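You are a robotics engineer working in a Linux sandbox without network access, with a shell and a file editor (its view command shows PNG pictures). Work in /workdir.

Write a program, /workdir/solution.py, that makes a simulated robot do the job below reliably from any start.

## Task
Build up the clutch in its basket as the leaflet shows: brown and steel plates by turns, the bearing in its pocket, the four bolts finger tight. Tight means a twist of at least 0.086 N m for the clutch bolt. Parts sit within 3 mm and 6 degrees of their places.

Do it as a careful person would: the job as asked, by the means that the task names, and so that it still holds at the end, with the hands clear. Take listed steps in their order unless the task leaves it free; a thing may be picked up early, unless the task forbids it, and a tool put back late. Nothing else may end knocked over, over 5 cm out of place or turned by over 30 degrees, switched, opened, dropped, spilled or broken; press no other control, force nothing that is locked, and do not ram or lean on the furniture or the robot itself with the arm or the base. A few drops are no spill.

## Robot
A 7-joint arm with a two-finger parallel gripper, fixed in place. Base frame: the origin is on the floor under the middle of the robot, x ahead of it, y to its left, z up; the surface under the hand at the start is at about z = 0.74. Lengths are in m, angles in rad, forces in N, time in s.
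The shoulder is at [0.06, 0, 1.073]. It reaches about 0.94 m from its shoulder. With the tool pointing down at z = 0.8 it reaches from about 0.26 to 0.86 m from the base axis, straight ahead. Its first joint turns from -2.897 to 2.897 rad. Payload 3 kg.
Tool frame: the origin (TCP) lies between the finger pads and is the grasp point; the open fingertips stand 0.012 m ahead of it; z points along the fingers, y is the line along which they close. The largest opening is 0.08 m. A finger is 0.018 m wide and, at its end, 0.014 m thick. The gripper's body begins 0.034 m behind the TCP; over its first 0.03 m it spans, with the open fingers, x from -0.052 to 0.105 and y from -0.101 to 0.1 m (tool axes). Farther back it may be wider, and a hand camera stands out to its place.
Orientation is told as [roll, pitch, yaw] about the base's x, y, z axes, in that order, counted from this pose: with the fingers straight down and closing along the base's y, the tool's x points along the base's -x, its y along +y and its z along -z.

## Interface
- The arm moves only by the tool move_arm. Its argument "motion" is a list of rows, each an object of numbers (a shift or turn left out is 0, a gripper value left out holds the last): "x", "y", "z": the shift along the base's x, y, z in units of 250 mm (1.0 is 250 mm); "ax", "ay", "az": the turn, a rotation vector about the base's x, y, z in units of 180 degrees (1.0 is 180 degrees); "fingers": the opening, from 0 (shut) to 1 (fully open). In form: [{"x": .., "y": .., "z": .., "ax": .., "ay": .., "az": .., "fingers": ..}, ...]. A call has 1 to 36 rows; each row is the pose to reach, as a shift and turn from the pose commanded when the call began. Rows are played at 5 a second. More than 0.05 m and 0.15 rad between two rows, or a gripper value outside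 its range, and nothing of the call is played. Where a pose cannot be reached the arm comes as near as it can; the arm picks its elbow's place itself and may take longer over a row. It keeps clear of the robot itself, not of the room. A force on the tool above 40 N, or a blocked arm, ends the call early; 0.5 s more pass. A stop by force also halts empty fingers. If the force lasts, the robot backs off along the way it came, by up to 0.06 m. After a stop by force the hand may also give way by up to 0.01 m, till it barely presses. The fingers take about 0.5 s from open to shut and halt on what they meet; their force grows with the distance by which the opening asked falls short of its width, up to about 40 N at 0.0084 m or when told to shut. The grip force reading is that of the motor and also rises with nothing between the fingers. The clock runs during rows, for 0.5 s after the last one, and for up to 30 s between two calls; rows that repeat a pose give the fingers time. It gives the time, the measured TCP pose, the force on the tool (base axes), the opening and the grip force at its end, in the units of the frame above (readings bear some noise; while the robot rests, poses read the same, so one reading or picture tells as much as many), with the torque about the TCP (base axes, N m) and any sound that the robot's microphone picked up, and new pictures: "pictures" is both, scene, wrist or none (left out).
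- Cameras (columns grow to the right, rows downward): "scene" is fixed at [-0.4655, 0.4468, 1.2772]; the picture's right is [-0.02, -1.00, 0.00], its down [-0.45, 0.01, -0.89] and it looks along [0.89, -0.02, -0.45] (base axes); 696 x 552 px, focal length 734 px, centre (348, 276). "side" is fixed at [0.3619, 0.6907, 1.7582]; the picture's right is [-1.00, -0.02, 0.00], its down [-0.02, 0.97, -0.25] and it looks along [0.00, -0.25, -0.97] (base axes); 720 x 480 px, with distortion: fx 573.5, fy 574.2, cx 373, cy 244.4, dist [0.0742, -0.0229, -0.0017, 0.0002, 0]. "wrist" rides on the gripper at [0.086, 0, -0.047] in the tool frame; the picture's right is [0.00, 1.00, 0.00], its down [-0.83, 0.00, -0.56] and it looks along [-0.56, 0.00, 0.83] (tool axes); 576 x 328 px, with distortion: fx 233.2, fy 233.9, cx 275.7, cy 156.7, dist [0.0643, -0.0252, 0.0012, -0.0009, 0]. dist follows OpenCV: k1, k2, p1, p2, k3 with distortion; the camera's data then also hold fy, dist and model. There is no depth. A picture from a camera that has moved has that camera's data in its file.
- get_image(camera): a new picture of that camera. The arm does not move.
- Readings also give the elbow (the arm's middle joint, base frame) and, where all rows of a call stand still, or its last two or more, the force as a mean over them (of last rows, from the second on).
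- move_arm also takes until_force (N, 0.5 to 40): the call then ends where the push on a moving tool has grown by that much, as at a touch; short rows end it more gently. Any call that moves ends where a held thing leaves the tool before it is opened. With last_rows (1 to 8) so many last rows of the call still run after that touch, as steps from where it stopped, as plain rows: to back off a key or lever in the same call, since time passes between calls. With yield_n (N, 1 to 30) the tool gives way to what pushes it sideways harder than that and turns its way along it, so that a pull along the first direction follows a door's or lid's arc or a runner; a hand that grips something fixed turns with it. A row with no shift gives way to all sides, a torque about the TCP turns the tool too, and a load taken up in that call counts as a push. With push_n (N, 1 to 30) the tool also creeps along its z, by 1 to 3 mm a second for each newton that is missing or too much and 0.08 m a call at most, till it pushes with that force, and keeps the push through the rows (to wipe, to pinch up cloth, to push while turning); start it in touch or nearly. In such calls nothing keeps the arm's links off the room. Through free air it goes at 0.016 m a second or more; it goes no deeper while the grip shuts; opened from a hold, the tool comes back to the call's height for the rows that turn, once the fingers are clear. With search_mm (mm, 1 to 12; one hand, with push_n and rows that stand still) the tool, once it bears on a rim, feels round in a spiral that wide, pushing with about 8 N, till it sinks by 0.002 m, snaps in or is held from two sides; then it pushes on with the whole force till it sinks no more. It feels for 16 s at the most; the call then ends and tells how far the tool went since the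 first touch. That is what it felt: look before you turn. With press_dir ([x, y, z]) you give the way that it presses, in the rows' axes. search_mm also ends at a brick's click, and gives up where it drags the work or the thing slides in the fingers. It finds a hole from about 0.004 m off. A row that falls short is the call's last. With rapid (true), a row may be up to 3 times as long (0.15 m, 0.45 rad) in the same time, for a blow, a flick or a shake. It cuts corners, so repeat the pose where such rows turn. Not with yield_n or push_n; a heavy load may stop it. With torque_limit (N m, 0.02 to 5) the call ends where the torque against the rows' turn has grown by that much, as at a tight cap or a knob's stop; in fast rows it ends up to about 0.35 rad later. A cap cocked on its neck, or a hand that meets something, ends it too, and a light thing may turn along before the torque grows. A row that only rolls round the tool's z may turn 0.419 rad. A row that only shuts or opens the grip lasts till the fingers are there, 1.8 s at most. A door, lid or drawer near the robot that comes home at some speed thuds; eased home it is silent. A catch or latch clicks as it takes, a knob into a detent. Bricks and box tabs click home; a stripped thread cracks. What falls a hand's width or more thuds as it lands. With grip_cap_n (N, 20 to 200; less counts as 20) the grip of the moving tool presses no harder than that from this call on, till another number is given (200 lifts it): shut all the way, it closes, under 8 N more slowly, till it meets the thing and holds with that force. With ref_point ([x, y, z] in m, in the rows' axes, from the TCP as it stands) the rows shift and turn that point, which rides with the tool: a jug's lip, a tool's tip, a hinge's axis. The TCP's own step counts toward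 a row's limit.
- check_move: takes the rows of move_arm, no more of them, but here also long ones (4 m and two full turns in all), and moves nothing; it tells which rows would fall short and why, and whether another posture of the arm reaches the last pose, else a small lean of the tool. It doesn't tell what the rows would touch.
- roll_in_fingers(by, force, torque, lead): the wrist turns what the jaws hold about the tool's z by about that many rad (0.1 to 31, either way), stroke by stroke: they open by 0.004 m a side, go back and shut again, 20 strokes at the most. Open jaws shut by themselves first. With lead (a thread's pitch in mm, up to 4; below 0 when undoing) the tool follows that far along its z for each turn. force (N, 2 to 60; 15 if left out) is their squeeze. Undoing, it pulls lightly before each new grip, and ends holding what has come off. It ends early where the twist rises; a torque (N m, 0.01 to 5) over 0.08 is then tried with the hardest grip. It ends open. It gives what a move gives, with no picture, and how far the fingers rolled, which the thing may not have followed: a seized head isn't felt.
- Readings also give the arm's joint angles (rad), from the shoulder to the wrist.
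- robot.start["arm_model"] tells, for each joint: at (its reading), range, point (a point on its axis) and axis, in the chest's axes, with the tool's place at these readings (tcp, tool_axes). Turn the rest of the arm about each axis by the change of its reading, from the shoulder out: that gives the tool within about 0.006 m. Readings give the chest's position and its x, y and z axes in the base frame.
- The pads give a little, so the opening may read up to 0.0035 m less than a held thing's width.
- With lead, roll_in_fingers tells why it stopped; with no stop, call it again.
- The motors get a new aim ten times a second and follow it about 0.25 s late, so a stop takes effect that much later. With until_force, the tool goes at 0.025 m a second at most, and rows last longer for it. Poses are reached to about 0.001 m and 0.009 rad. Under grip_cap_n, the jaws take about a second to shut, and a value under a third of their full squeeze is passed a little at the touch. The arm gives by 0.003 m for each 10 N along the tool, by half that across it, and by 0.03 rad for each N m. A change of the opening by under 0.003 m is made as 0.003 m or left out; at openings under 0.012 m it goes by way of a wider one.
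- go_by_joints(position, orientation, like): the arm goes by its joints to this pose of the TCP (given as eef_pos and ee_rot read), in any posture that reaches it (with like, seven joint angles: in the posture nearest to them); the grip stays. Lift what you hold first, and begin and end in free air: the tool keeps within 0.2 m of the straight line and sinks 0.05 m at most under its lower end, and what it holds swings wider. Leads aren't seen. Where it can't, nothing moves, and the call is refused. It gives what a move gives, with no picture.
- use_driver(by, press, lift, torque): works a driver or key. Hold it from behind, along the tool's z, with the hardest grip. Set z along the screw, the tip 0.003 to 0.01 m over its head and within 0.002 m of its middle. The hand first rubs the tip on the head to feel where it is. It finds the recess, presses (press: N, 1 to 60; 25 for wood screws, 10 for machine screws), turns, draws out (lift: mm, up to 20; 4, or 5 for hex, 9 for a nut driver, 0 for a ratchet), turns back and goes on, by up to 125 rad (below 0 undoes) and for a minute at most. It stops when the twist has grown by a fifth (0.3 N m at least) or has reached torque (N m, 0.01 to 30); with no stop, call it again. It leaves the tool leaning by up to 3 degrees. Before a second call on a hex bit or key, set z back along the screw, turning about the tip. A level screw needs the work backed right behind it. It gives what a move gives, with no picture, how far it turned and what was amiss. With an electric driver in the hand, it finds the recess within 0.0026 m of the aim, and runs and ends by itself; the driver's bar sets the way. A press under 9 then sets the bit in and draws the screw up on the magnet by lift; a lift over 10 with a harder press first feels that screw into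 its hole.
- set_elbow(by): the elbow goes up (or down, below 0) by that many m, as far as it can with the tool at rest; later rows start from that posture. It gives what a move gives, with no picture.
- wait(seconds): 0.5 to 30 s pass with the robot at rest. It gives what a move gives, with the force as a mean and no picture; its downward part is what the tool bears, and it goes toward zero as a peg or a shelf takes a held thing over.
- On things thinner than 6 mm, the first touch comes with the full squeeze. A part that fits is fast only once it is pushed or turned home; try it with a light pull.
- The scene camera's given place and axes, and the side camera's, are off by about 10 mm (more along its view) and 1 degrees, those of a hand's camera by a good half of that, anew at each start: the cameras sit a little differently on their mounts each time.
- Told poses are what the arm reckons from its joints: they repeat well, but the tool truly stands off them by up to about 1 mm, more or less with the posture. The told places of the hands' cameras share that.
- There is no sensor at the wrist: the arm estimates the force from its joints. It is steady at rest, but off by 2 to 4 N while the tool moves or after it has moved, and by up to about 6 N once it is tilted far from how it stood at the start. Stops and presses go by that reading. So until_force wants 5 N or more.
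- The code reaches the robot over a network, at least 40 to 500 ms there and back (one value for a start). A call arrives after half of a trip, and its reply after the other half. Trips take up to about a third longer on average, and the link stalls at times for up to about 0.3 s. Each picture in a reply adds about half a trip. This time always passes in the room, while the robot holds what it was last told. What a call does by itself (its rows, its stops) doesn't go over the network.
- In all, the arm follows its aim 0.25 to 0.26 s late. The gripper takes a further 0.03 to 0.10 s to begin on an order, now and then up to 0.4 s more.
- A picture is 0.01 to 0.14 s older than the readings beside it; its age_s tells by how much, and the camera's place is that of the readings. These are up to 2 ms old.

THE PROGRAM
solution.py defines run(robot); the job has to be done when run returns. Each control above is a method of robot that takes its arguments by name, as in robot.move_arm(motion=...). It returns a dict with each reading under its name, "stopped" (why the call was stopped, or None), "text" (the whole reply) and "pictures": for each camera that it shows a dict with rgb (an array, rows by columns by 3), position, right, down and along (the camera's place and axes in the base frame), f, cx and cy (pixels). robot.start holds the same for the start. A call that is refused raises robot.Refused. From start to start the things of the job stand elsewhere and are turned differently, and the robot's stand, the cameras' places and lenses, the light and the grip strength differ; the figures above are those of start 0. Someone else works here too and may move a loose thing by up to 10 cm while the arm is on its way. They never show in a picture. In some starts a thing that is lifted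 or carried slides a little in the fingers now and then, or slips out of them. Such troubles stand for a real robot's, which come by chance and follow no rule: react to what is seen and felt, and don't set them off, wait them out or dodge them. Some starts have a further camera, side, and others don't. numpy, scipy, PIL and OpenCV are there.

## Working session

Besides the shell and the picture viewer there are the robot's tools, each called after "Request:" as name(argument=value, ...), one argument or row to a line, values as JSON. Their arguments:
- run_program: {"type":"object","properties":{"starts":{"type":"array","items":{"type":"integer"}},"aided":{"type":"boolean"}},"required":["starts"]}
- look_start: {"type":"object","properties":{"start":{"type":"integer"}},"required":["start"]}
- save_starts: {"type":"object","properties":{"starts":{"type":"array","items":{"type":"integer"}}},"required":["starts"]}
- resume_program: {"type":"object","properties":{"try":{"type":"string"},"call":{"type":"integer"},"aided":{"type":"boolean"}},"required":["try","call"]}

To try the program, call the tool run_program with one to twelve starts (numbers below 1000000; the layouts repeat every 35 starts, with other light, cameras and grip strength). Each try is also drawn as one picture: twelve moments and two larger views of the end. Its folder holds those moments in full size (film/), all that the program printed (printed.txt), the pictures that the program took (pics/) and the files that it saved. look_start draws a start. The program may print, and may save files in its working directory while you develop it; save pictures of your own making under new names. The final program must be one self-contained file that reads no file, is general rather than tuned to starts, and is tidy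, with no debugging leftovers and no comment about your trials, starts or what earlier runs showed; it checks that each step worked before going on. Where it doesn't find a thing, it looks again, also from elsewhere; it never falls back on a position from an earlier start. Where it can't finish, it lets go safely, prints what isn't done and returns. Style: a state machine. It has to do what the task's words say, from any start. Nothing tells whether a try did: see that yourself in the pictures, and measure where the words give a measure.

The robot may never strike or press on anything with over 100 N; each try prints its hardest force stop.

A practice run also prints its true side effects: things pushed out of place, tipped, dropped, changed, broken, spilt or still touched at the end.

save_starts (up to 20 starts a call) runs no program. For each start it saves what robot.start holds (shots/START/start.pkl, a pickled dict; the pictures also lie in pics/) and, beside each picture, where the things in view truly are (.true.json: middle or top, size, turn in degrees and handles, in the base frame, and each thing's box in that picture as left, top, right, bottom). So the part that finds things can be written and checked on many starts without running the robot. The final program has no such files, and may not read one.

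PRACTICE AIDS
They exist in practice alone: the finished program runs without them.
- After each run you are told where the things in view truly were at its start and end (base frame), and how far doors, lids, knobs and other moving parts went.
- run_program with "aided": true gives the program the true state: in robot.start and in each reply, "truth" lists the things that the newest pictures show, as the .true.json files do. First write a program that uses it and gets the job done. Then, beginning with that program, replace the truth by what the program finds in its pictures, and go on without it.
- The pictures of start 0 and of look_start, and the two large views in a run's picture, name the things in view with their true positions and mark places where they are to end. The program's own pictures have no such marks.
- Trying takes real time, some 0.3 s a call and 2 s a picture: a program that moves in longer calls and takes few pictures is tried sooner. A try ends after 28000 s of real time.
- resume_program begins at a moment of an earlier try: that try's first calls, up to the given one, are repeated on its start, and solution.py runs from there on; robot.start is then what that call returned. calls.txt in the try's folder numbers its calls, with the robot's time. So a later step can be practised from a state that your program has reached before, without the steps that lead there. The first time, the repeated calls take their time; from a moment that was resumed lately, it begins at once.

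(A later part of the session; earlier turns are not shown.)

```bash
cd /workdir/dev; cat src/a_geometry.py src/b_shapes.py src/c_parts.py
```

```text
"""Builds up the clutch in its basket, in the order of the leaflet.

The hand camera finds the parts by their colours and measures them by fitting
outline models to the edges in its pictures.  A state machine takes each part
through the same states: find, pick, check the hold, fit, verify.
"""
import contextlib
import itertools
from dataclasses import dataclass, field

import cv2
import numpy as np
from scipy import fft, ndimage
from scipy.optimize import least_squares
from scipy.spatial.transform import Rotation

MM = 0.001
DEG = np.pi / 180
X, Y, Z = np.eye(3)


# ---------------------------------------------------------------- geometry

def turn(vector):
    return Rotation.from_rotvec(vector).as_matrix()


def turn_vector(matrix):
    return Rotation.from_matrix(matrix).as_rotvec()


def length(vector):
    return np.linalg.norm(vector, axis=-1)


def unit(vector):
    return vector / np.maximum(length(vector), 1e-12)[..., None]


def wrap(angle, period=2 * np.pi):
    return (angle + period / 2) % period - period / 2


def heading(vector):
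    return np.arctan2(vector[1], vector[0])


def level(angle):
    """Level unit vector(s) with the given heading."""
    return np.stack([np.cos(angle), np.sin(angle), np.zeros_like(angle)], axis=-1)


def angle_between(a, b):
    return np.arctan2(length(np.cross(a, b)), np.dot(a, b))


def swing(a, b):
    """The shortest rotation that takes direction a to direction b."""
    return turn(unit(np.cross(a, b)) * angle_between(a, b))


def apart(a, b):
    """Distance as seen from above."""
    return length((np.asarray(a) - b)[..., :2])


class Pose:
    """A rigid placement.  pose @ pose chains them, pose(points) places points."""

    def __init__(self, p=(0, 0, 0), R=np.eye(3)):
        self.p = np.array(p, float)
        self.R = np.array(R, float)

    def __matmul__(self, other):
        return Pose(self(other.p), self.R @ other.R)

    def __call__(self, points):
        return np.asarray(points) @ self.R.T + self.p

    def inverse(self):
        return Pose(-self.R.T @ self.p, self.R.T)

    def shifted(self, shift):
        return Pose(self.p + shift, self.R)

    def nudged(self, step):
        return Pose(self.p + step[:3], turn(step[3:]) @ self.R)

    def spun(self, angle):
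        """Turned about its own z axis."""
        return Pose(self.p, self.R @ turn(Z * angle))

    def step_from(self, other):
        return np.r_[self.p - other.p, turn_vector(self.R @ other.R.T)]

    @property
    def axis(self):
        return self.R[:, 2]

    @property
    def yaw(self):
        return heading(self.R[:, 0])

    @property
    def tilt(self):
        return angle_between(self.axis, Z)


def flat_pose(p, yaw=0.0):
    return Pose(p, turn(Z * yaw))


def hand_turn(yaw, lean=0.0):
    """Tool axes: fingers down, the camera facing `yaw`; lean > 0 raises the camera."""
    return turn(Z * yaw) @ np.diag([-1.0, 1.0, -1.0]) @ turn(Y * lean)


class Solid:
    """A convex body, as the planes that bound it."""

    def __init__(self, normals, offsets):
        self.normals, self.offsets = np.asarray(normals, float), np.asarray(offsets, float)

    def placed(self, pose):
        normals = self.normals @ pose.R.T
        return Solid(normals, self.offsets + normals @ pose.p)

    def distance(self, points):
        """A lower bound of the points' distance; negative inside."""
        return (points @ self.normals.T - self.offsets).max(axis=-1)

    def hides(self, points, eye):
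        height = points @ self.normals.T - self.offsets + 0.3 * MM
        rate = (eye - points) @ self.normals.T
        crossing = -height / np.where(np.abs(rate) < 1e-12, 1e-12, rate)
        enter = np.where(rate < 0, crossing, 0).max(axis=1)
        leave = np.where(rate >= 0, crossing, 1).min(axis=1)
        return np.maximum(enter, 0) < leave


def prism(radius, bottom, top, centre=(0, 0, 0), sides=16):
    normals = level(np.arange(sides) * 2 * np.pi / sides)
    return Solid(np.vstack([normals, Z, -Z]), np.r_[radius + normals @ centre, top, -bottom])


def block(low, high):
    return Solid(np.vstack([np.eye(3), -np.eye(3)]), np.r_[high, -np.array(low)])


def arc(radius, centre=(0, 0, 0), start=0.0, end=2 * np.pi, count=24):
    """Points and outward normals of an arc; it runs clockwise round a hole."""
    radial = level(start + (end - start) * (np.arange(count) + 0.5) / count)
    return np.stack([centre + radius * radial, np.sign(end - start) * radial], axis=1)


def hole(radius, centre=(0, 0, 0), count=16):
    return arc(radius, centre, 2 * np.pi, 0.0, count)


def line(a, b, count=4):
    """Points and outward normals of a straight edge that has the body on its left."""
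    a, b = np.r_[a, 0], np.r_[b, 0]
    points = a + np.outer((np.arange(count) + 1) / (count + 1), b - a)
    return np.stack([points, np.tile(unit(np.cross(b - a, Z)), (count, 1))], axis=1)


def mirrored(*curves):
    curve = np.concatenate(curves)
    return np.concatenate([curve, curve * [1, -1, 1]])


def repeated(times, *curves):
    curve = np.concatenate(curves)
    return np.concatenate([curve @ turn(Z * 2 * np.pi * k / times).T for k in range(times)])


class Shape:
    """The edges of a thing in its own axes.

    rims are (curve, height, facing): edges between a side and a face that looks
    up (1) or down (-1).  barrels are (centre, radius, bottom, top): cylinders,
    whose outline depends on where they are seen from.  solids hide edges.
    Without creases, only the silhouette counts; without barrels, only faces do.
    """

    def __init__(self, rims, barrels=(), solids=(), creases=True):
        self.points = np.concatenate([curve[:, 0] + Z * z for curve, z, _ in rims])
        self.sides = np.concatenate([curve[:, 1] for curve, _, _ in rims])
        self.faces = np.concatenate([np.tile(Z * up, (len(curve), 1)) for curve, _, up in rims])
        self.barrels, self.solids, self.creases = barrels, solids, creases

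    def outline(self, eye):
        """Edge points seen from `eye`, their tangents, and their way out of the body."""
        side_seen = np.sum((eye - self.points) * self.sides, axis=1) > 0
        face_seen = np.sum((eye - self.points) * self.faces, axis=1) > 0
        seen = side_seen | face_seen if self.creases else side_seen ^ face_seen
        seen = seen if self.barrels else face_seen
        points, tangents = [self.points[seen]], [np.cross(Z, self.sides[seen])]
        outward = [((self.sides + self.faces) * (side_seen ^ face_seen)[:, None])[seen]]
        for centre, radius, bottom, top in self.barrels:
            if apart(eye, centre) > radius:
                spread = np.arccos(radius / apart(eye, centre))
                for radial in level(heading(eye - centre) + np.array([-spread, spread])):
                    heights = np.linspace(bottom, top, 10)[1:-1]
                    points.append(centre + radius * radial + np.outer(heights, Z))
                    tangents.append(np.tile(Z, (len(heights), 1)))
                    outward.append(np.tile(radial, (len(heights), 1)))
        points, tangents, outward = map(np.concatenate, (points, tangents, outward))
        seen = np.ones(len(points), bool)
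        for solid in self.solids:
            seen &= ~solid.hides(points, eye)
            if not self.creases:
                seen &= ~solid.hides(points, 2 * points - eye)
        return points[seen], tangents[seen], outward[seen]


# ------------------------------------------------------- the clutch's parts

POSTS = 25 * MM * level((45 + 90 * np.arange(4)) * DEG)
POST_RADIUS, POST_TOP = 5 * MM, 78.4 * MM
WALL_TOP, BEARING_TOP = 50 * MM, 85 * MM
BASE_HALF = 61.7 * MM
BOLT_TIP, BOLT_FLANGE, BOLT_TOP = -11.4 * MM, 1.5 * MM, 10.5 * MM   # from under the flange
ORIGIN = np.zeros(3)


def basket_shape():
    sides = repeated(4, mirrored(line((BASE_HALF, 20 * MM), (BASE_HALF, BASE_HALF), 10)))
    heads = repeated(4, arc(3.8 * MM, (54 * MM, 54 * MM, 0), count=8))
    walls = repeated(8, arc(51.1 * MM, start=12.5 * DEG, end=32.5 * DEG, count=7))
    tops = repeated(4, arc(POST_RADIUS, POSTS[0], count=14), hole(3.03 * MM, POSTS[0], 12))
    wall = block((0.0445, -0.0115, 0.02), (0.0495, 0.0115, 0.0495))
    solids = [prism(0.058, 0.008, 0.018), prism(0.0495, 0.018, 0.021), prism(0.031, 0.02, 0.04)]
    solids += [prism(4.5 * MM, 0.04, POST_TOP, post, 8) for post in POSTS]
    solids += [wall.placed(flat_pose(ORIGIN, (22.5 + 45 * k) * DEG)) for k in range(8)]
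    rims = [(sides, 7.5 * MM, 1), (heads, 11.2 * MM, 1), (walls, WALL_TOP, 1),
            (walls, 19 * MM, -1), (tops, POST_TOP, 1)]
    return Shape(rims, [(post, POST_RADIUS, 0.052, POST_TOP) for post in POSTS], solids)


def brown_plate_shape():
    return Shape([(repeated(
        8, arc(45.8 * MM, start=11 * DEG, end=34 * DEG, count=6),
        arc(33.4 * MM, start=45 * DEG, end=0, count=7),
        line((51.4 * MM, -6.9 * MM), (51.4 * MM, 6.9 * MM)),
        mirrored(line((46 * MM, -6.9 * MM), (51 * MM, -6.9 * MM), 3))), 0, 1)])


def steel_plate_shape():
    return Shape([(repeated(
        8, arc(45 * MM, end=45 * DEG, count=9),
        arc(33.7 * MM, start=35.5 * DEG, end=9.5 * DEG, count=5),
        line((30.2 * MM, 3.65 * MM), (30.2 * MM, -3.65 * MM), 3),
        mirrored(line((30.3 * MM, -3.65 * MM), (32.8 * MM, -3.65 * MM), 3))), 0, 1)])


def pressure_plate_shape():
    face = np.r_[arc(45.2 * MM, count=60), repeated(4, hole(5.5 * MM, POSTS[0]))]
    boss = np.r_[arc(12 * MM), hole(7 * MM)]
    return Shape([(face, 0, 1), (boss, 13.1 * MM, 1)], solids=[prism(11.3 * MM, 0, 13 * MM)])


def lifter_shape():
    end = 24.9 * MM * X
    arm = np.r_[arc(9.6 * MM, end, -90 * DEG, 90 * DEG, 10), hole(5.4 * MM, end, 12),
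                mirrored(line((16 * MM, -9.6 * MM), (25 * MM, -9.6 * MM), 3))]
    face = repeated(4, arm @ turn(Z * 45 * DEG).T, arc(17.6 * MM, start=-0.2, end=0.2, count=3))
    return Shape([(np.r_[face, hole(13.2 * MM)], 0, 1), (hole(8.7 * MM), -4.2 * MM, 1),
                  (np.r_[face, hole(8.7 * MM)], -6 * MM, -1)])


def bearing_shape():
    face = np.r_[arc(12.8 * MM), hole(10.7 * MM, count=24), arc(7.5 * MM, count=16), hole(4.7 * MM)]
    return Shape([(face, 0, 1), (face, -10 * MM, -1)])


def spring_shape():
    outer, inner = arc(8.2 * MM), hole(6.2 * MM)
    rims = [(np.r_[outer, inner], 11 * MM * up, up) for up in (1, -1)]
    return Shape(rims, [(ORIGIN, 8.27 * MM, -12 * MM, 12 * MM)], [prism(7.8 * MM, -0.011, 0.011)])


def bolt_shape():
    head, flange, shank = 6.6 * MM, 7.5 * MM, 2.6 * MM
    rims = [(arc(head), BOLT_TOP, 1), (arc(flange), BOLT_FLANGE - 0.5 * MM, 1),
            (arc(flange), 0, -1), (arc(2 * MM, count=12), BOLT_TIP, -1)]
    barrels = [(ORIGIN, head, BOLT_FLANGE, BOLT_TOP), (ORIGIN, shank, BOLT_TIP, 0)]
    solids = [prism(radius - 0.2 * MM, low, high) for _, radius, low, high in barrels]
    return Shape(rims, barrels, solids + [prism(flange - 0.3 * MM, 0, BOLT_FLANGE)], creases=False)


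POCKET = Shape([(hole(13.2 * MM, count=24), 0, 1)])      # of the lifter
BASKET = basket_shape()
BASKET_FOOT = [block((-0.062, -0.062, -1), (0.062, 0.062, 0.008)), prism(0.0595, -1, 0.0195),
               *(prism(4.5 * MM, -1, 0.0115, 3.055 * post, 6) for post in POSTS)]
BASKET_POSTS = [prism(POST_RADIUS, -1, POST_TOP, post, 8) for post in POSTS]
BASKET_BULK = [*BASKET_FOOT, prism(0.052, -1, WALL_TOP), prism(0.035, -1, 0.09)]
```

```bash
cd /workdir/dev; cat src/d_vision.py src/e_kinds.py
```

```text
# ------------------------------------------------------------------ seeing

FINGERTIP = 12 * MM                # ahead of the TCP
FINGER_WIDTH, FINGER_THICKNESS = 18 * MM, 14 * MM
FINGER_SECTIONS = MM * np.array([  # z, half width, inner and outer face beyond the opening
    [12, 9, 0, 14], [-8, 9, 0, 15], [-8, 9, 7, 16], [-26, 10.5, 17, 26], [-36, 10.5, 12, 26]])
EDGE_CHANNELS = np.array([[1 / 3, 1 / 3, 1 / 3], [1.0, -1.0, 0.0], [0.0, -1.0, 1.0]])


def finger_sections(opening, side):
    """Corners of the cross sections of a finger, in tool axes."""
    return np.array([[[x, side * (opening / 2 + y), z] for x in (-half, half) for y in faces]
                     for z, half, *faces in FINGER_SECTIONS])


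def ramp(value, none, full):
    return np.clip((value - none) / (full - none), 0, 1)


def bench_colour(rgb):
    """Log colour of the green bench in a picture: the reference for all other colours."""
    log = np.log(cv2.blur(rgb, (5, 5))[::3, ::3].reshape(-1, 3) + 4)
    over_red, over_blue = log[:, 1] - log[:, 0], log[:, 1] - log[:, 2]
    green = (over_red + over_blue > 0.3) & (over_red > 0.1) & (over_blue > 0)
    return np.median(log[green] if green.sum() > 50 else log, axis=0)


class Colours:
    """How far (0 to 1) pixels have each of the colours that occur on the bench."""

    def __init__(self, rgb, reference):
        log = np.log(np.maximum(rgb, 0) + 4) - reference
        self.r, self.b = log[..., 0] - log[..., 1], log[..., 2] - log[..., 1]
        self.light = log[..., 1]

    def green(self):
        return ramp(np.hypot(self.r, self.b), 0.2, 0.1)

    def blue(self):
        return ramp(self.b - 0.8 * self.r, 0.05, 0.18) * ramp(self.b, 0.14, 0.24)

    def grey(self):
        neutral = ramp(np.hypot(self.r - 0.27, self.b - 0.15), 0.2, 0.09)
        return neutral * ramp(self.light, -0.55, -0.3)

    def black(self):
        return ramp(self.light, -0.15, -0.5) * ramp(np.abs(self.r - 0.32), 0.27, 0.14) \
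            * ramp(np.abs(self.b - 0.14), 0.24, 0.12)

    def gold(self):
        return ramp(-self.b - 1.3 * self.r, -0.36, -0.22) * ramp(self.r, 0.12, 0.22)

    def wood(self):
        return ramp(self.r - self.b, 0.25, 0.42) * ramp(self.r, 1.05, 0.9) * (1 - self.gold())

    def brown(self):
        return self.wood() * ramp(self.r - 0.3 * self.light, 0.4, 0.55)

    def red(self):
        return ramp(self.r + self.b, 0.55, 0.95)


class View:
    """A picture of the hand camera, with the pose and opening of the hand."""

    def __init__(self, picture, tool, opening, mount):
        self.rgb = picture["rgb"].astype(np.float32)
        self.smooth = cv2.GaussianBlur(self.rgb, (0, 0), 0.6)
        self.reference = bench_colour(self.rgb)
        self.focal = np.array([picture["f"], picture.get("fy", picture["f"])])
        self.centre = np.array([picture["cx"], picture["cy"]])
        self.distortion = np.array(picture.get("dist", np.zeros(5)), float)
        self.tool, self.opening = tool, opening
        self.set_mount(mount)

    def set_mount(self, mount):
        self.camera = self.tool @ mount
        covered = np.zeros(self.rgb.shape[:2], np.uint8)
        for side in (-1, 1):
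            corners = self.project(self.tool(finger_sections(self.opening, side)))
            for pair in zip(corners, corners[1:]):
                hull = cv2.convexHull(np.vstack(pair).round().astype(np.int32))
                cv2.fillConvexPoly(covered, hull, 1)
        covered[[0, -1]] = covered[:, [0, -1]] = 1
        self.clear = 1 - cv2.dilate(covered, np.ones((5, 5), np.uint8))

    def project(self, points):
        local = (points - self.camera.p) @ self.camera.R
        depth = np.maximum(local[..., 2], 1e-4)
        x, y = local[..., 0] / depth, local[..., 1] / depth
        k1, k2, p1, p2, k3 = self.distortion
        r2 = np.minimum(x * x + y * y, 2.6)
        gain = 1 + r2 * (k1 + r2 * (k2 + r2 * k3)) + 2 * np.clip(p1 * y + p2 * x, -0.1, 0.1)
        pixels = np.stack([x * gain + p2 * r2, y * gain + p1 * r2], axis=-1) * self.focal
        return np.clip(pixels + self.centre, -9999, 9999)

    def sample(self, image, pixels, method=cv2.INTER_LINEAR):
        shape = pixels.shape[:-1] + image.shape[2:]
        if not pixels.size:
            return np.zeros(shape, image.dtype)
        grid = pixels.reshape(-1, *pixels.shape[-2:]).astype(np.float32)
        return cv2.remap(image, grid, None, method).reshape(shape)

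    def shows(self, pixels):
        return self.sample(self.clear, pixels, cv2.INTER_NEAREST) > 0

    def colours_at(self, points):
        """The colours seen towards points of the room, and which points are in view."""
        pixels = self.project(points)
        return Colours(self.sample(self.smooth, pixels), self.reference), self.shows(pixels)


@dataclass
class Edges:
    """Model points paired with the picture edges found beside them."""
    view: View
    points: np.ndarray
    normals: np.ndarray
    targets: np.ndarray
    weights: np.ndarray

    def errors(self, pose):
        return np.sum((self.targets - self.view.project(pose(self.points))) * self.normals, axis=1)

    def slopes(self, pose):
        """How far each point moves across its edge for a nudge of the pose."""
        camera, points = self.view.camera, pose(self.points)
        local = (points - camera.p) @ camera.R
        along = -np.sum(self.normals * local[:, :2], axis=1) / local[:, 2]
        shift = np.c_[self.normals, along] * (self.view.focal[0] / local[:, 2:]) @ camera.R.T
        return np.c_[shift, np.cross(points - pose.p, shift)]


def seen_outline(view, shape, pose, covers=()):
    """The outline that a view can show: model points, pixels, normals, which bound the body."""
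    points, tangents, outward = shape.outline(pose.inverse()(view.camera.p))
    pixels = view.project(pose(points))
    along = view.project(pose(points + tangents * 1e-4)) - pixels
    normals = unit(along[:, ::-1] * [1, -1])
    way_out = np.sum((view.project(pose(points + outward * 1e-4)) - pixels) * normals, axis=1)
    normals[way_out < 0] *= -1
    seen = view.shows(pixels)
    for solid in covers:
        seen &= ~solid.hides(pose(points), view.camera.p)
    return points[seen], pixels[seen], normals[seen], way_out[seen] != 0


def find_edges(view, shape, pose, reach, covers=(), colour=None):
    """Looks up to `reach` pixels across the outline for the most fitting edges."""
    points, pixels, normals, bounding = seen_outline(view, shape, pose, covers)
    if not len(points):
        return Edges(view, points, normals, pixels, np.zeros(0))
    steps = np.arange(-reach - 1.5, reach + 1.6, 0.5)
    across = pixels[:, None] + steps[:, None] * normals[:, None]
    along = (normals[:, ::-1] * [1, -1])[:, None]
    profile = sum(view.sample(view.smooth, across + k * along) for k in (-1, 0, 1)) / 3
    brightness = profile.mean(axis=(1, 2))[:, None] + 20
    rise = length((profile[:, 3:-1] - profile[:, 1:-3]) @ EDGE_CHANNELS.T) / brightness
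    before, peak, after = rise[:, :-2], rise[:, 1:-1], rise[:, 2:]
    merit = np.where((peak >= before) & (peak > after), peak ** 2 / (peak ** 2 + 0.06 ** 2), 0)
    if colour is not None:
        likeness = colour(Colours(profile, view.reference))
        drop = likeness[:, :-6] - likeness[:, 6:]
        merit[bounding] *= np.clip(0.15 + 3 * drop[bounding], 0, 1)
    best = np.argmax(merit * np.exp(-0.5 * (steps[3:-3] / reach) ** 2), axis=1)
    chosen = np.arange(len(points)), best
    bend = np.minimum(before[chosen] - 2 * peak[chosen] + after[chosen], -1e-9)
    offset = steps[3:-3][best] + np.clip(0.25 * (before[chosen] - after[chosen]) / bend, -0.5, 0.5)
    return Edges(view, points, normals, pixels + offset[:, None] * normals, merit[chosen])


@dataclass(eq=False)
class Fit:
    pose: Pose
    quality: float            # share of the visible outline that lies on edges
    count: int                # outline points in view
    information: np.ndarray   # inverse covariance of the pose, from the pictures alone


def spread(xy, z, tilt, yaw):
    """Uncertainty of a pose, in mm and degrees."""
    return np.array([xy * MM, xy * MM, z * MM, tilt * DEG, tilt * DEG, yaw * DEG])


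def fit_shape(views, shape, guess, doubt, reaches=(5, 3, 2, 1.5), covers=(), colour=None):
    """Moves a shape from `guess`, which is uncertain by `doubt`, onto the edges in the views."""
    pose, prior = guess, np.diag(doubt ** -2.0)
    for reach in reaches:
        found = [find_edges(view, shape, pose, reach, covers, colour) for view in views]
        merits = np.concatenate([edges.weights for edges in found])
        for tolerance in reach * np.array([1.0, 0.6, 0.4, 0.4]):
            errors = np.concatenate([edges.errors(pose) for edges in found])
            slopes = np.concatenate([edges.slopes(pose) for edges in found])
            weights = merits / (1 + (errors / tolerance) ** 2) ** 2 / (0.5 * reach) ** 2
            information = slopes.T @ (slopes * weights[:, None])
            pull = slopes.T @ (weights * errors) - prior @ pose.step_from(guess)
            pose = pose.nudged(np.linalg.solve(information + prior, pull))
    quality = np.sum(merits * np.exp(-0.5 * (errors / 0.7) ** 2)) / max(len(merits), 20)
    return Fit(pose, float(quality), len(merits), information)


def best_fit(views, shape, guesses, doubt, *options, **named):
    fits = [fit_shape(views, shape, guess, doubt, *options, **named) for guess in guesses]
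    return max(fits, key=lambda fit: fit.quality)


def slide_onto_edges(view, shape, guess, reach, covers=()):
    """Shifts a pose across the view, by up to `reach` pixels, to where its outline fits best."""
    _, pixels, normals, _ = seen_outline(view, shape, guess, covers)
    if not len(pixels):
        return guess
    channels = np.log(cv2.GaussianBlur(view.rgb, (0, 0), 1.2) + 20) @ EDGE_CHANNELS.T
    slopes = [slope.astype(np.float32) for slope in np.gradient(channels, axis=(1, 0))]
    steps = np.arange(-reach, reach + 0.1, 1.5)
    shifts = np.array(list(itertools.product(steps, steps)))
    rise = length(sum(view.sample(slope, shifts[:, None] + pixels) * normals[:, [axis]]
                      for axis, slope in enumerate(slopes)))
    best = shifts[np.argmax(np.mean(rise / (rise + 0.04), axis=1))]
    depth = view.camera.inverse()(guess(shape.points.mean(axis=0)))[2]
    return guess.shifted(view.camera.R[:, :2] @ (best / view.focal * depth))


class Plan:
    """A level grid of points in the room, on which pictures are compared with stencils."""

    def __init__(self, frame, half_x, half_y, cell):
        self.frame, self.cell = frame, cell
        self.local = self.grid(half_x, half_y)
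        self.points = frame(self.local)

    def grid(self, *halves):
        x, y = (np.arange(-round(h / self.cell), round(h / self.cell) + 1) for h in halves)
        return np.stack(np.broadcast_arrays(x[:, None], y, 0), axis=-1) * self.cell

    def means(self, values, weights, stencil):
        """The weighted mean of `values` under a stencil, for each place of its middle."""
        kernel = (stencil / stencil.sum()).astype(np.float32)
        total, weight = (cv2.filter2D(layer.astype(np.float32), -1, kernel,
                                      borderType=cv2.BORDER_CONSTANT)
                         for layer in (values * weights, weights))
        return total / np.maximum(weight, 0.6)


def find_basket(view, height):
    """The best place for a square blue base under a round grey body, and how well it fits."""
    plan = Plan(flat_pose([*view.tool.p[:2], height + 7 * MM]), 0.45, 0.45, 2.5 * MM)
    colours, seen = view.colours_at(plan.points)
    blue, green = colours.blue(), colours.green()
    patch = plan.grid(0.11, 0.11)
    body = plan.means(np.maximum(colours.grey(), colours.black()), seen, length(patch) < 0.055)
    best = 0.0, None
    for yaw in np.arange(0, 90, 3) * DEG:
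        square = np.abs(patch @ turn(Z * yaw)).max(axis=-1) - BASE_HALF
        corners = plan.means(blue - green, seen, (square < 0) & (length(patch) > 0.063))
        border = plan.means(green - blue, seen, (square > 0) & (square < 10 * MM))
        score = body * np.maximum(corners, 0) * np.maximum(border, 0)
        if score.max() > best[0]:
            place = plan.points.reshape(-1, 3)[score.argmax()]
            best = float(score.max()), flat_pose([*place[:2], height], yaw)
    return best


def solve_mount(views, fits, mount, basket, told):
    """The camera's mount and the basket's pose that explain the fits of several views best."""
    seen = [view.camera.inverse() @ fit.pose for view, fit in zip(views, fits)]
    arm_noise = np.diag(spread(0.3, 0.3, 0.08, 0.08) ** 2)
    scales = [np.linalg.cholesky(np.linalg.inv(np.linalg.inv(fit.information) + arm_noise)).T
              for fit in fits]

    def errors(step):
        trial_mount, trial_basket = mount.nudged(step[:6]), basket.nudged(step[6:])
        terms = [scale @ (view.tool @ trial_mount @ pose).step_from(trial_basket)
                 for view, pose, scale in zip(views, seen, scales)]
        return np.concatenate([*terms, trial_mount.step_from(told) / spread(6, 6, 0.7, 0.7),
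                               trial_basket.axis[:2] / (0.03 * DEG)])

    step = least_squares(errors, np.zeros(12), x_scale=MM, loss="soft_l1", f_scale=2.0).x
    basket = basket.nudged(step[6:])
    return mount.nudged(step[:6]), flat_pose(basket.p, basket.yaw)


# ---------------------------------------------------------- kinds of parts

@dataclass(eq=False)
class Kind:
    """How a kind of part looks and how it is held.  Heights count from its shape's origin."""
    name: str
    shape: Shape
    colour: object     # of the ring that it shows from above
    symmetry: int      # how many of its turns are alike; 0 if it is round
    quality: float     # the least with which a fit counts as this part
    inner: float       # radii of that ring
    radius: float
    foot: float        # how far down it reaches
    tips: float        # the height of the fingertips that hold it
    width: float       # the opening at which they meet it
    room: float        # the opening with which they pass it

    @property
    def ring(self):
        """Whether it is held from inside."""
        return self.room < self.width

    @property
    def slender(self):
        """Whether it can lie on its side."""
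        return self.radius < 10 * MM

    @property
    def turned_over(self):
        """Where a flat part is, in its own axes, once it has changed its faces' places."""
        return Pose(-Z * self.foot, turn(X * np.pi))

    @property
    def body_colour(self):
        """The colour that tells its outline from other edges, if it has such a one."""
        return self.colour if self.slender else None


def kind_of_part(*traits, **sizes):
    return Kind(*traits, **{name: size * MM for name, size in sizes.items()})


BROWN = kind_of_part("brown plate", brown_plate_shape(), Colours.brown, 8, 0.5,
                     inner=33.4, radius=45.8, foot=3, tips=-5.5, width=41.1, room=31)
STEEL = kind_of_part("steel plate", steel_plate_shape(), Colours.grey, 8, 0.56,
                     inner=33, radius=45, foot=2, tips=-5.5, width=34.6, room=26)
PRESSURE = kind_of_part("pressure plate", pressure_plate_shape(), Colours.grey, 4, 0.56,
                        inner=0, radius=45, foot=5, tips=6, width=23, room=34)
SPRING = kind_of_part("spring", spring_shape(), Colours.red, 0, 0.4,
                      inner=0, radius=8.3, foot=12, tips=3, width=15.8, room=25)
LIFTER = kind_of_part("lifter plate", lifter_shape(), Colours.gold, 4, 0.6,
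                      inner=0, radius=33, foot=6, tips=-5, width=42.9, room=54)
BEARING = kind_of_part("bearing", bearing_shape(), Colours.grey, 0, 0.55,
                       inner=0, radius=13, foot=10, tips=-4.5, width=24.7, room=34)
BOLT = kind_of_part("bolt", bolt_shape(), Colours.black, 0, 0.32,
                    inner=0, radius=7, foot=12.3, tips=6.5, width=11.5, room=22)


@dataclass(eq=False)
class Seat:
    """Where a part goes, in the basket's axes."""
    kind: Kind
    place: np.ndarray    # of its origin
    guided: float        # from this height down it is guided and may be let go
    floor: float         # the fingers have to stay above this

    @property
    def obstacles(self):
        return [*BASKET_FOOT, prism(0.052, -1, min(self.floor, WALL_TOP)),
                prism(0.035, -1, self.floor), *BASKET_POSTS]

    @property
    def filled(self):
        """The room that its part takes up above the basket's wall, with all that is under it."""
        top = self.place[2] + self.kind.shape.points[:, 2].max()
        if self.kind is LIFTER:
            return [prism(17.6 * MM, -1, top), *(prism(9.6 * MM, -1, top, post) for post in POSTS)]
        radius = 12 * MM if self.kind is PRESSURE else self.kind.radius
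        return [prism(radius, -1, top, self.place)] if top > WALL_TOP else []


def seat_for(kind, height, guided, floor, post=ORIGIN):
    return Seat(kind, post + Z * height * MM, guided * MM, floor * MM)


SEATS = [    # in the leaflet's order
    *(seat_for(STEEL if k % 2 else BROWN, 29.6 + 2.5 * k - 0.5 * (k % 2), 52, 43) for k in range(7)),
    seat_for(PRESSURE, 49.4, 77, 50),
    *(seat_for(SPRING, 61.3, 83, 62.3, post) for post in POSTS),
    seat_for(LIFTER, 79, 81.5, 62.3),
    seat_for(BEARING, 85, 87, 78.5),
    *(seat_for(BOLT, 78.4, 87, 84.5, post) for post in POSTS[[0, 2, 1, 3]])]
BORE = seat_for(BOLT, 85, 94.5, 89)      # the bearing's bore, in which a bolt is stood upright
```

```bash
cd /workdir/dev; cat src/f_arm.py src/g_bench.py
```

```text
# ------------------------------------------------------------------ moving

SHOULDER = np.array([0.06, 0.0, 1.073])
UPPER_ARM, FOREARM, FOREARM_SET, ARM_REACH = 0.327, 0.393, 12 * DEG, 0.712
WRIST_BEHIND, WRIST_ASIDE = 0.207, 0.088
TWIST_RANGE = -108 * DEG, 198 * DEG     # of the hand's yaw against the arm's heading
MAX_ROWS = 36
OPEN = 0.08
TOUCH = 8.0                             # N


class Setback(Exception):
    """A step did not work; the state machine decides how to go on."""


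def box_points(*spans, gap=12 * MM):
    axes = [np.linspace(a, b, int(np.ceil(abs(b - a) / gap)) + 1) for a, b in spans]
    return np.array(list(itertools.product(*axes)))


HAND_BODY = np.vstack([
    box_points((-0.022, 0.022), (-0.102, 0.102), (-0.035, -0.035)),
    box_points((-0.03, 0.03), (-0.104, 0.104), (-0.07, -0.12), gap=0.03),
    box_points((-0.052, -0.052), (-0.02, 0.02), (-0.052, -0.09), gap=0.02),
    box_points((0.098, 0.098), (-0.017, 0.017), (-0.046, -0.046)),
    box_points((0.078, 0.115), (-0.017, 0.017), (-0.062, -0.085), gap=0.02),
    *(arc(0.055, Z * z, count=12)[:, 0] for z in (-0.13, -0.18, -0.23, -0.28))])


def finger_points(opening):
    points = []
    for side in (-1, 1):
        sections = finger_sections(opening, side)
        shares = np.linspace(0, 1, 4)
        weights = np.array([np.kron([1 - u, u], [1 - v, v]) for u in shares for v in shares])
        for a, b in zip(sections, sections[1:]):
            points += [weights @ (a + share * (b - a)) for share in (0, 0.33, 0.67)]
    return np.vstack(points)


def bearing_of(point):
    """The heading of the arm when it reaches for a point."""
    return heading(point - SHOULDER)


def twist_of(pose):
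    """The hand's yaw against the arm's heading, counted as the last joint has to turn it."""
    upright = swing(pose.axis, -Z) @ pose.R
    middle = np.mean(TWIST_RANGE)
    return wrap(heading(-upright[:, 0]) - bearing_of(pose.p) - middle) + middle


def within_reach(pose, spare=0.0):
    """Whether the arm can take a pose; with reach to spare, its wrist is also well bent."""
    flange = pose.p - WRIST_BEHIND * pose.axis - SHOULDER
    wrist = flange - WRIST_ASIDE * unit(flange - (flange @ pose.axis) * pose.axis)
    span = length(wrist)
    if not (0.22 + 3 * spare < span < ARM_REACH - spare and TWIST_RANGE[0] < twist_of(pose) < TWIST_RANGE[1]):
        return False
    dip = FOREARM_SET - np.arcsin(wrist[2] / span) \
        + np.arccos((FOREARM ** 2 + span ** 2 - UPPER_ARM ** 2) / (2 * FOREARM * span))
    _, sideways, up = pose.axis @ turn(Z * heading(wrist)) @ turn(Y * dip)
    if spare:
        return np.hypot(sideways, up) > 0.25 and up < 0.3 * abs(sideways)
    return up < 0.3 * abs(sideways) + 0.25


def route(start, goal):
    """Poses on the straight way to a goal, turning the way that the last joint allows."""
    twists = np.array([twist_of(start), twist_of(goal)])
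    yaws = twists + np.unwrap([bearing_of(start.p), bearing_of(goal.p)])
    leans = np.array([turn_vector(swing(-Z, pose.axis)) for pose in (start, goal)])
    sweep = np.hypot(yaws[1] - yaws[0], length(leans[1] - leans[0]))
    count = int(np.ceil(max(sweep / 0.13, length(goal.p - start.p) / 0.025, 1)))
    blends = [np.array([1 - k / count, k / count]) for k in range(1, count + 1)]
    return [Pose(w @ [start.p, goal.p], turn(w @ leans) @ hand_turn(w @ yaws)) for w in blends]


def pieces(start, goal, step):
    """Poses on the straight way to a goal, `step` apart at most."""
    whole = goal.step_from(start)
    count = int(np.ceil(max(length(whole[:3]) / step, length(whole[3:]) / 0.13, 1) - 1e-6))
    return [start.nudged(whole * k / count) for k in range(1, count + 1)]


def rows_through(start, poses):
    """Poses as rows of a call, whose turns go on past half a turn without a jump."""
    rows, turned = [], np.zeros(3)
    for pose in poses:
        shift, short = np.split(pose.step_from(start), 2)
        turned = min(short, short - 2 * np.pi * unit(short), key=lambda way: length(way - turned))
        values = np.r_[shift / 0.25, turned / np.pi].tolist()
        rows.append(dict(zip(("x", "y", "z", "ax", "ay", "az"), values)))
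    return rows


class Arm:
    """The robot's controls.  `aim` and `asked` were ordered, `pose` and `opening` are read."""

    def __init__(self, robot):
        self.robot = robot
        self.note(robot.start)
        self.aim, self.asked = self.pose, self.opening
        camera = robot.start["pictures"]["wrist"]
        axes = Rotation.from_matrix(np.transpose([camera[k] for k in ("right", "down", "along")]))
        self.mount = self.pose.inverse() @ Pose(camera["position"], axes.as_matrix())

    def note(self, reply):
        self.reply = reply
        turned = Rotation.from_euler("xyz", reply["ee_rot"]).as_matrix()
        self.pose = Pose(reply["eef_pos"], turned @ hand_turn(0))
        self.force = np.array(reply["ft_force"])
        self.opening = reply["gripper_width"]
        return reply

    def call(self, control, **arguments):
        """Uses a control that leaves the arm where it sees fit."""
        self.note(getattr(self.robot, control)(**arguments))
        self.aim = self.pose
        return self.reply

    def can_follow(self, poses):
        sparse = poses[::-len(poses) // MAX_ROWS][::-1]
        try:
            reply = self.robot.check_move(motion=rows_through(self.aim, sparse))
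        except self.robot.Refused:
            return False
        return "would fall short" not in reply

    def play(self, poses, opening=None, **options):
        """Plays poses as rows; tells why it stopped early, if it did."""
        while poses:
            rows = rows_through(self.aim, poses[:MAX_ROWS])
            if opening is not None:
                self.asked = opening
                rows = [dict(row, fingers=float(np.clip(opening / OPEN, 0, 1))) for row in rows]
            self.note(self.robot.move_arm(motion=rows, **options))
            self.aim, poses = poses[len(rows) - 1], poses[len(rows):]
            if self.reply["stopped"]:
                self.aim = self.pose
                return self.reply["stopped"]
        return None

    def move(self, goal, step=0.04, rest=0, **options):
        return self.play(pieces(self.aim, goal, step) + [goal] * rest, **options)

    def set_fingers(self, opening):
        """Sets the fingers, once more if a stop has halted them."""
        if self.play([self.aim] * 2, opening) and self.play([self.aim] * 2, opening):
            raise Setback(f"the fingers were stopped: {self.reply['stopped']}")

    def roll(self, angle, opening):
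        """Sets the fingers and then turns the hand about its own axis."""
        angles = np.linspace(0, angle, int(np.ceil(abs(angle) / 0.38)) + 1)
        return self.play([self.aim.spun(a) for a in (*angles, angle)], opening)

    def settle_at(self, goal):
        """Gets as close to a pose as the motors' steps of 1 mm and half a degree allow."""
        grain = np.repeat([MM, 0.5 * DEG], 3)
        for _ in range(3):
            steps = goal.step_from(self.pose) / grain
            if np.abs(steps).max() < 0.62:
                break
            if self.move(self.aim.nudged(np.round(steps) * grain), rest=3):
                raise Setback(f"the hand met something: {self.reply['stopped']}")

    def feel_for_hole(self):
        """Presses down lightly and feels round till what is held sinks in."""
        self.play([self.aim] * 3, push_n=8, search_mm=3, press_dir=[0, 0, -1])
        self.aim = self.pose

    def view(self, in_hand=False):
        """A picture of the hand camera, in the room's axes or in the tool's."""
        picture = self.robot.get_image(camera="wrist")["pictures"]["wrist"]
        return View(picture, Pose() if in_hand else self.pose, self.opening, self.mount)


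# --------------------------------------------------------------- the bench

BENCH_HALF = 0.3                   # of the area around the basket that holds the parts
CLUTTER = 27 * MM                  # no rack or loose part stands higher
BOLT_RACK_TOP = 15.5 * MM
NO_POINTS = np.zeros((0, 3))
CALIBRATION_VIEWS = [(0.2, 0, 0), (0.15, -90, 0), (0.15, 0, 0), (0.16, 0, -0.3),   # distance,
                     (0.15, 90, 0), (0.125, 90, 0.55), (0.15, 180, 0)]             # twist, lean


class Bench:
    """What is known of the work place.  Its axes are the basket's, x away from the robot."""

    def __init__(self, basket):
        self.overview, self.views = [], []     # pictures of all of it, and the latest ones
        self.racks = []                        # poses of the racks on which plates were found
        self.front, self.back = -BENCH_HALF, 0.19              # its edge, the leaflet's foot,
        self.right, self.left = -BENCH_HALF, BENCH_HALF        # and the leaflet's sides
        self.basket, self.height = basket, basket.p[2]
        self.covers = self.placed(BASKET.solids)
        self.bulk = self.placed(BASKET_BULK)                          # the clutch at its largest
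        self.built = self.placed(BASKET_BULK[:-1] + BASKET_POSTS)     # and as it is now

    def placed(self, solids):
        return [solid.placed(self.basket) for solid in solids]

    def from_leaflet(self, x, y, z):
        """How far points are from the leaflet that leans at the back, and from its neighbours."""
        beside = np.minimum(np.maximum(self.right - y, y - self.left), BENCH_HALF - np.abs(y))
        return np.maximum((self.back - x) * np.cos(20 * DEG) + z * np.sin(20 * DEG), beside)

    def holds(self, points):
        x, y, _ = np.moveaxis(self.basket.inverse()(points), -1, 0)
        return (x > self.front + 0.006) & (self.from_leaflet(x, y, 0) > 0.004) & (np.abs(y) < BENCH_HALF)

    def distance(self, points, solids=None):
        """How far points are from the basket and from the leaflet."""
        leaflet = self.from_leaflet(*np.moveaxis(self.basket.inverse()(points), -1, 0))
        return np.min([leaflet] + [solid.distance(points) for solid in solids or self.bulk], axis=0)

    def clearance(self, points):
        """How far points are from everything that stands or may stand on the bench."""
        return np.minimum(self.distance(points), points[..., 2] - self.height - CLUTTER)

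    def has_room(self, points):
        """Whether points keep off the basket and the leaflet, and off what is beside the bench."""
        _, y, z = np.moveaxis(self.basket.inverse()(points), -1, 0)
        beside = (np.abs(y) > BENCH_HALF + 0.05) & (z < 0.1)
        return self.distance(points).min() > 0.01 and not beside.any()

    def emptiness(self, points, views=None):
        """How surely points lie in free air: a picture shows bench or a low rack behind them."""
        over_racks = points[..., 2] > self.height + BOLT_RACK_TOP + 1.5 * MM
        looks = [view.colours_at(points) for view in views or self.overview + self.views]
        return np.max([seen * np.maximum(colours.green(), colours.wood() * over_racks)
                       for colours, seen in looks], axis=0)

    def find_ends(self):
        """Where the bare bench ends: at its edge in front and at the leaflet behind."""
        def nearest(marks, ends):
            ends &= np.abs(marks) > 0.1
            return (marks[ends & (marks < 0)].max(initial=-BENCH_HALF),
                    marks[ends & (marks > 0)].min(initial=BENCH_HALF))

        plan = Plan(self.basket, BENCH_HALF + 0.04, BENCH_HALF, 2 * MM)
        x, y, bare = plan.local[:, 0, 0], plan.local[0, :, 1], self.emptiness(plan.points)
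        self.front, self.back = nearest(x, bare[:, np.abs(y) < 0.15].mean(axis=1) < 0.25)
        behind = (x > self.back + 0.025) & (x < self.back + 0.05)
        self.right, self.left = nearest(y, bare[behind].mean(axis=0) > 0.6) + np.array([-0.015, 0.015])


class Pilot:
    """Takes the hand across the bench, clear of everything on it, and looks at things."""

    def __init__(self, arm, bench):
        self.arm, self.bench = arm, bench
        self.load = NO_POINTS     # points of what is held, in tool axes

    def bulk(self, opening):
        return np.vstack([HAND_BODY, finger_points(opening)[::3], self.load])

    def overfly(self, way, points):
        """Raises the poses of a way as far as they need; None if that is not enough."""
        lifts = np.arange(0, 0.13, 0.008)
        heights = []
        for pose in way:
            clear = self.bench.clearance(pose(points) + lifts[:, None, None] * Z).min(axis=1) > 0.008
            if not clear.any():
                return None
            heights.append(pose.p[2] + lifts[clear.argmax()])
        rows = np.arange(len(way))
        fall = 0.015 * np.maximum(np.abs(rows - rows[:, None]) - 2, 0)
        heights = np.max(heights - fall, axis=1)
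        return [Pose([*pose.p[:2], z], pose.R) for pose, z in zip(way, heights)]

    def path_to(self, goal, opening, drop=0.0):
        """Up, across and down to a goal: straight, or else turning over the bench's middle.

        From the goal, the arm has to be able to go further down by `drop`.
        """
        start, points = self.arm.aim, self.bulk(max(opening, self.arm.opening))
        middle = self.bench.basket([-0.04, self.bench.basket.inverse()(goal.p)[1] / 2, 0.14])
        turning = [Pose(middle, turn(Z * (bearing_of(middle) - bearing_of(end.p)))
                        @ swing(end.axis, -Z) @ end.R) for end in (start, goal)]
        for stops in ([start, goal], [start, *turning, goal]):
            way = [start] + [pose for a, b in zip(stops, stops[1:]) for pose in route(a, b)]
            way = self.overfly(way, points)
            if way is not None:
                stops = [start, *way, goal]
                step = 0.02 if len(self.load) else 0.04
                path = [pose for a, b in zip(stops, stops[1:]) if length(b.step_from(a)) > 1e-6
                        for pose in pieces(a, b, step)] or [goal]
                if self.arm.can_follow(path + [goal.shifted(-Z * drop)]):
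                    return path
        return None

    def follow(self, path, opening):
        if self.arm.play(path + path[-1:] * 3, opening):
            raise Setback(f"the arm was stopped on its way: {self.arm.reply['stopped']}")
        self.arm.aim = self.arm.pose

    def approach(self, goal, drop, opening=None):
        """Goes to `drop` above a pose, with the fingers as given or unchanged."""
        path = self.path_to(goal.shifted(Z * drop), opening or 0, drop)
        if path is None:
            raise Setback("no clear way leads to where the hand has to go")
        self.follow(path, opening)

    def lower(self, drop):
        """Goes straight down till it touches something; tells how far short it stopped."""
        goal = self.arm.aim.shifted(-Z * drop)
        self.arm.move(goal, 3 * MM, rest=2, until_force=TOUCH)
        return self.arm.pose.p[2] - goal.p[2]

    def rise(self, lift):
        if self.arm.move(self.arm.aim.shifted(Z * lift), 0.01, rest=1):
            raise Setback(f"the hand was stopped on its way up: {self.arm.reply['stopped']}")

    def withdraw(self):
        """Goes straight up till the hand is free to open and to move off."""
        free = self.overfly([self.arm.pose], self.bulk(OPEN))
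        self.rise(max(free[0].p[2] - self.arm.pose.p[2], 0.015) if free else 0.1)

    def straighten(self):
        """Brings the arm back to its usual posture if its shoulder has wound itself round."""
        if abs(self.arm.reply["joint angles"][2]) > 1.4:
            middle = bearing_of(self.bench.basket.p)
            high = Pose(SHOULDER + 0.42 * level(middle), hand_turn(middle))
            self.approach(high, 0.0)
            self.arm.call("go_by_joints", position=high.p.tolist(), orientation=[0.0, 0.0, middle],
                          like=[middle, *self.arm.robot.start["joint angles"][1:6], 0.0])

    def viewpoints(self, target, distance, others, steep):
        """Poses that show a target, the best first: near, and unlike the other views."""
        mount, now, points = self.arm.mount, self.arm.aim, self.bulk(OPEN)
        choices = []
        for twist, lean, far in itertools.product(np.arange(-90, 181, 45) * DEG, (0, 0.3, 0.55),
                                                  (1, 1.25, 1.5)):
            R = hand_turn(bearing_of(target) + twist, lean)
            pose = Pose(target - R @ mount(Z * distance * far), R)
            camera = pose @ mount
            if within_reach(pose, 0.005) and self.bench.clearance(pose(points)).min() > 0.01:
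                likeness = [angle_between(camera.axis, unit(target - v.camera.p)) for v in others]
                hidden = any(s.hides(target[None], camera.p)[0] for s in self.bench.bulk
                             if s.distance(target) > 0)
                cost = (0.15 * abs(twist_of(pose) - twist_of(now)) + 2 * (far - 1) + 3 * hidden
                        + (1.5 * (0.55 - lean) if steep else 0.3 * lean)
                        + 2 * max(0.75 - min(likeness, default=1), 0))
                choices.append((cost, pose))
        return [pose for _, pose in sorted(choices, key=lambda choice: choice[0])]

    def look(self, target, distance=0.14, others=(), steep=False):
        for pose in self.viewpoints(target, distance, others, steep)[:12]:
            path = self.path_to(pose, OPEN)
            if path is not None:
                self.follow(path, OPEN)
                return self.snap()
        raise Setback("no viewpoint is within reach")

    def snap(self):
        view = self.arm.view()
        self.bench.views = self.bench.views[-7:] + [view]
        return view

    def survey(self, closely, places):
        """Takes pictures of the whole bench and of some places, from other sides than before."""
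        rows, distance = ((-0.16, -0.02, 0.12), 0.18) if closely else ((-0.13, 0.09), 0.23)
        across = np.linspace(1, -1, 4) * 0.22 if closely else np.linspace(1, -1, 3) * 0.18
        stations = [(x, y * (-1) ** k, 0) for k, x in enumerate(rows) for y in across]
        self.bench.overview = [self.look(point, distance, self.bench.overview, steep=True)
                               for point in [*self.bench.basket(stations), *places]]
        self.bench.views = []
        self.bench.find_ends()


def spot_basket(arm, height):
    """Yields likely poses of the basket, from the first picture and then from other places."""
    view = View(arm.robot.start["pictures"]["wrist"], arm.pose, arm.opening, arm.mount)
    first = bearing_of(arm.pose.p)
    for offset, reach in itertools.product((0, 0.4, -0.4, 0.8, -0.8), (0.55, 0.68)):
        score, basket = find_basket(view, height)
        if score > 0.15:
            quarters = np.round((bearing_of(basket.p) - basket.yaw) / (90 * DEG))
            yield basket.spun(quarters * 90 * DEG)
        place = [*SHOULDER[:2], height + 0.3] + reach * level(first + offset)
        goal = Pose(place, hand_turn(first + offset))
        arm.move(Pose([*arm.aim.p[:2], place[2]], arm.aim.R))
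        arm.play(route(arm.aim, goal) + [goal] * 3)
        view = arm.view()


def measure_basket(arm, basket):
    """The basket's exact pose, which also calibrates the camera; None if it is not there."""
    told, views, fits = arm.mount, [], []
    for tried, (distance, twist, lean) in enumerate(CALIBRATION_VIEWS):
        if tried - len(views) > 2:
            arm.mount = told
            return None
        R = hand_turn(bearing_of(basket.p) + twist * DEG, lean)
        goal = Pose(basket(Z * 0.035) - R @ arm.mount(Z * distance), R)
        arm.play(route(arm.aim, goal) + [goal] * 3, OPEN)
        view = arm.view()
        depths, reach = ((-12, 0, 12), 36) if len(views) < 3 else ((0,), 12)
        guesses = [slide_onto_edges(view, BASKET, basket.shifted(view.camera.axis * depth * MM), reach)
                   for depth in depths]
        fit = best_fit([view], BASKET, guesses, spread(6, 6, 1, 2), (7, 5, 3, 2, 1.5))
        if fit.quality > 0.35:
            views, fits = views + [view], fits + [fit]
            arm.mount, basket = solve_mount(views, fits, arm.mount, basket, told)
    return basket
```

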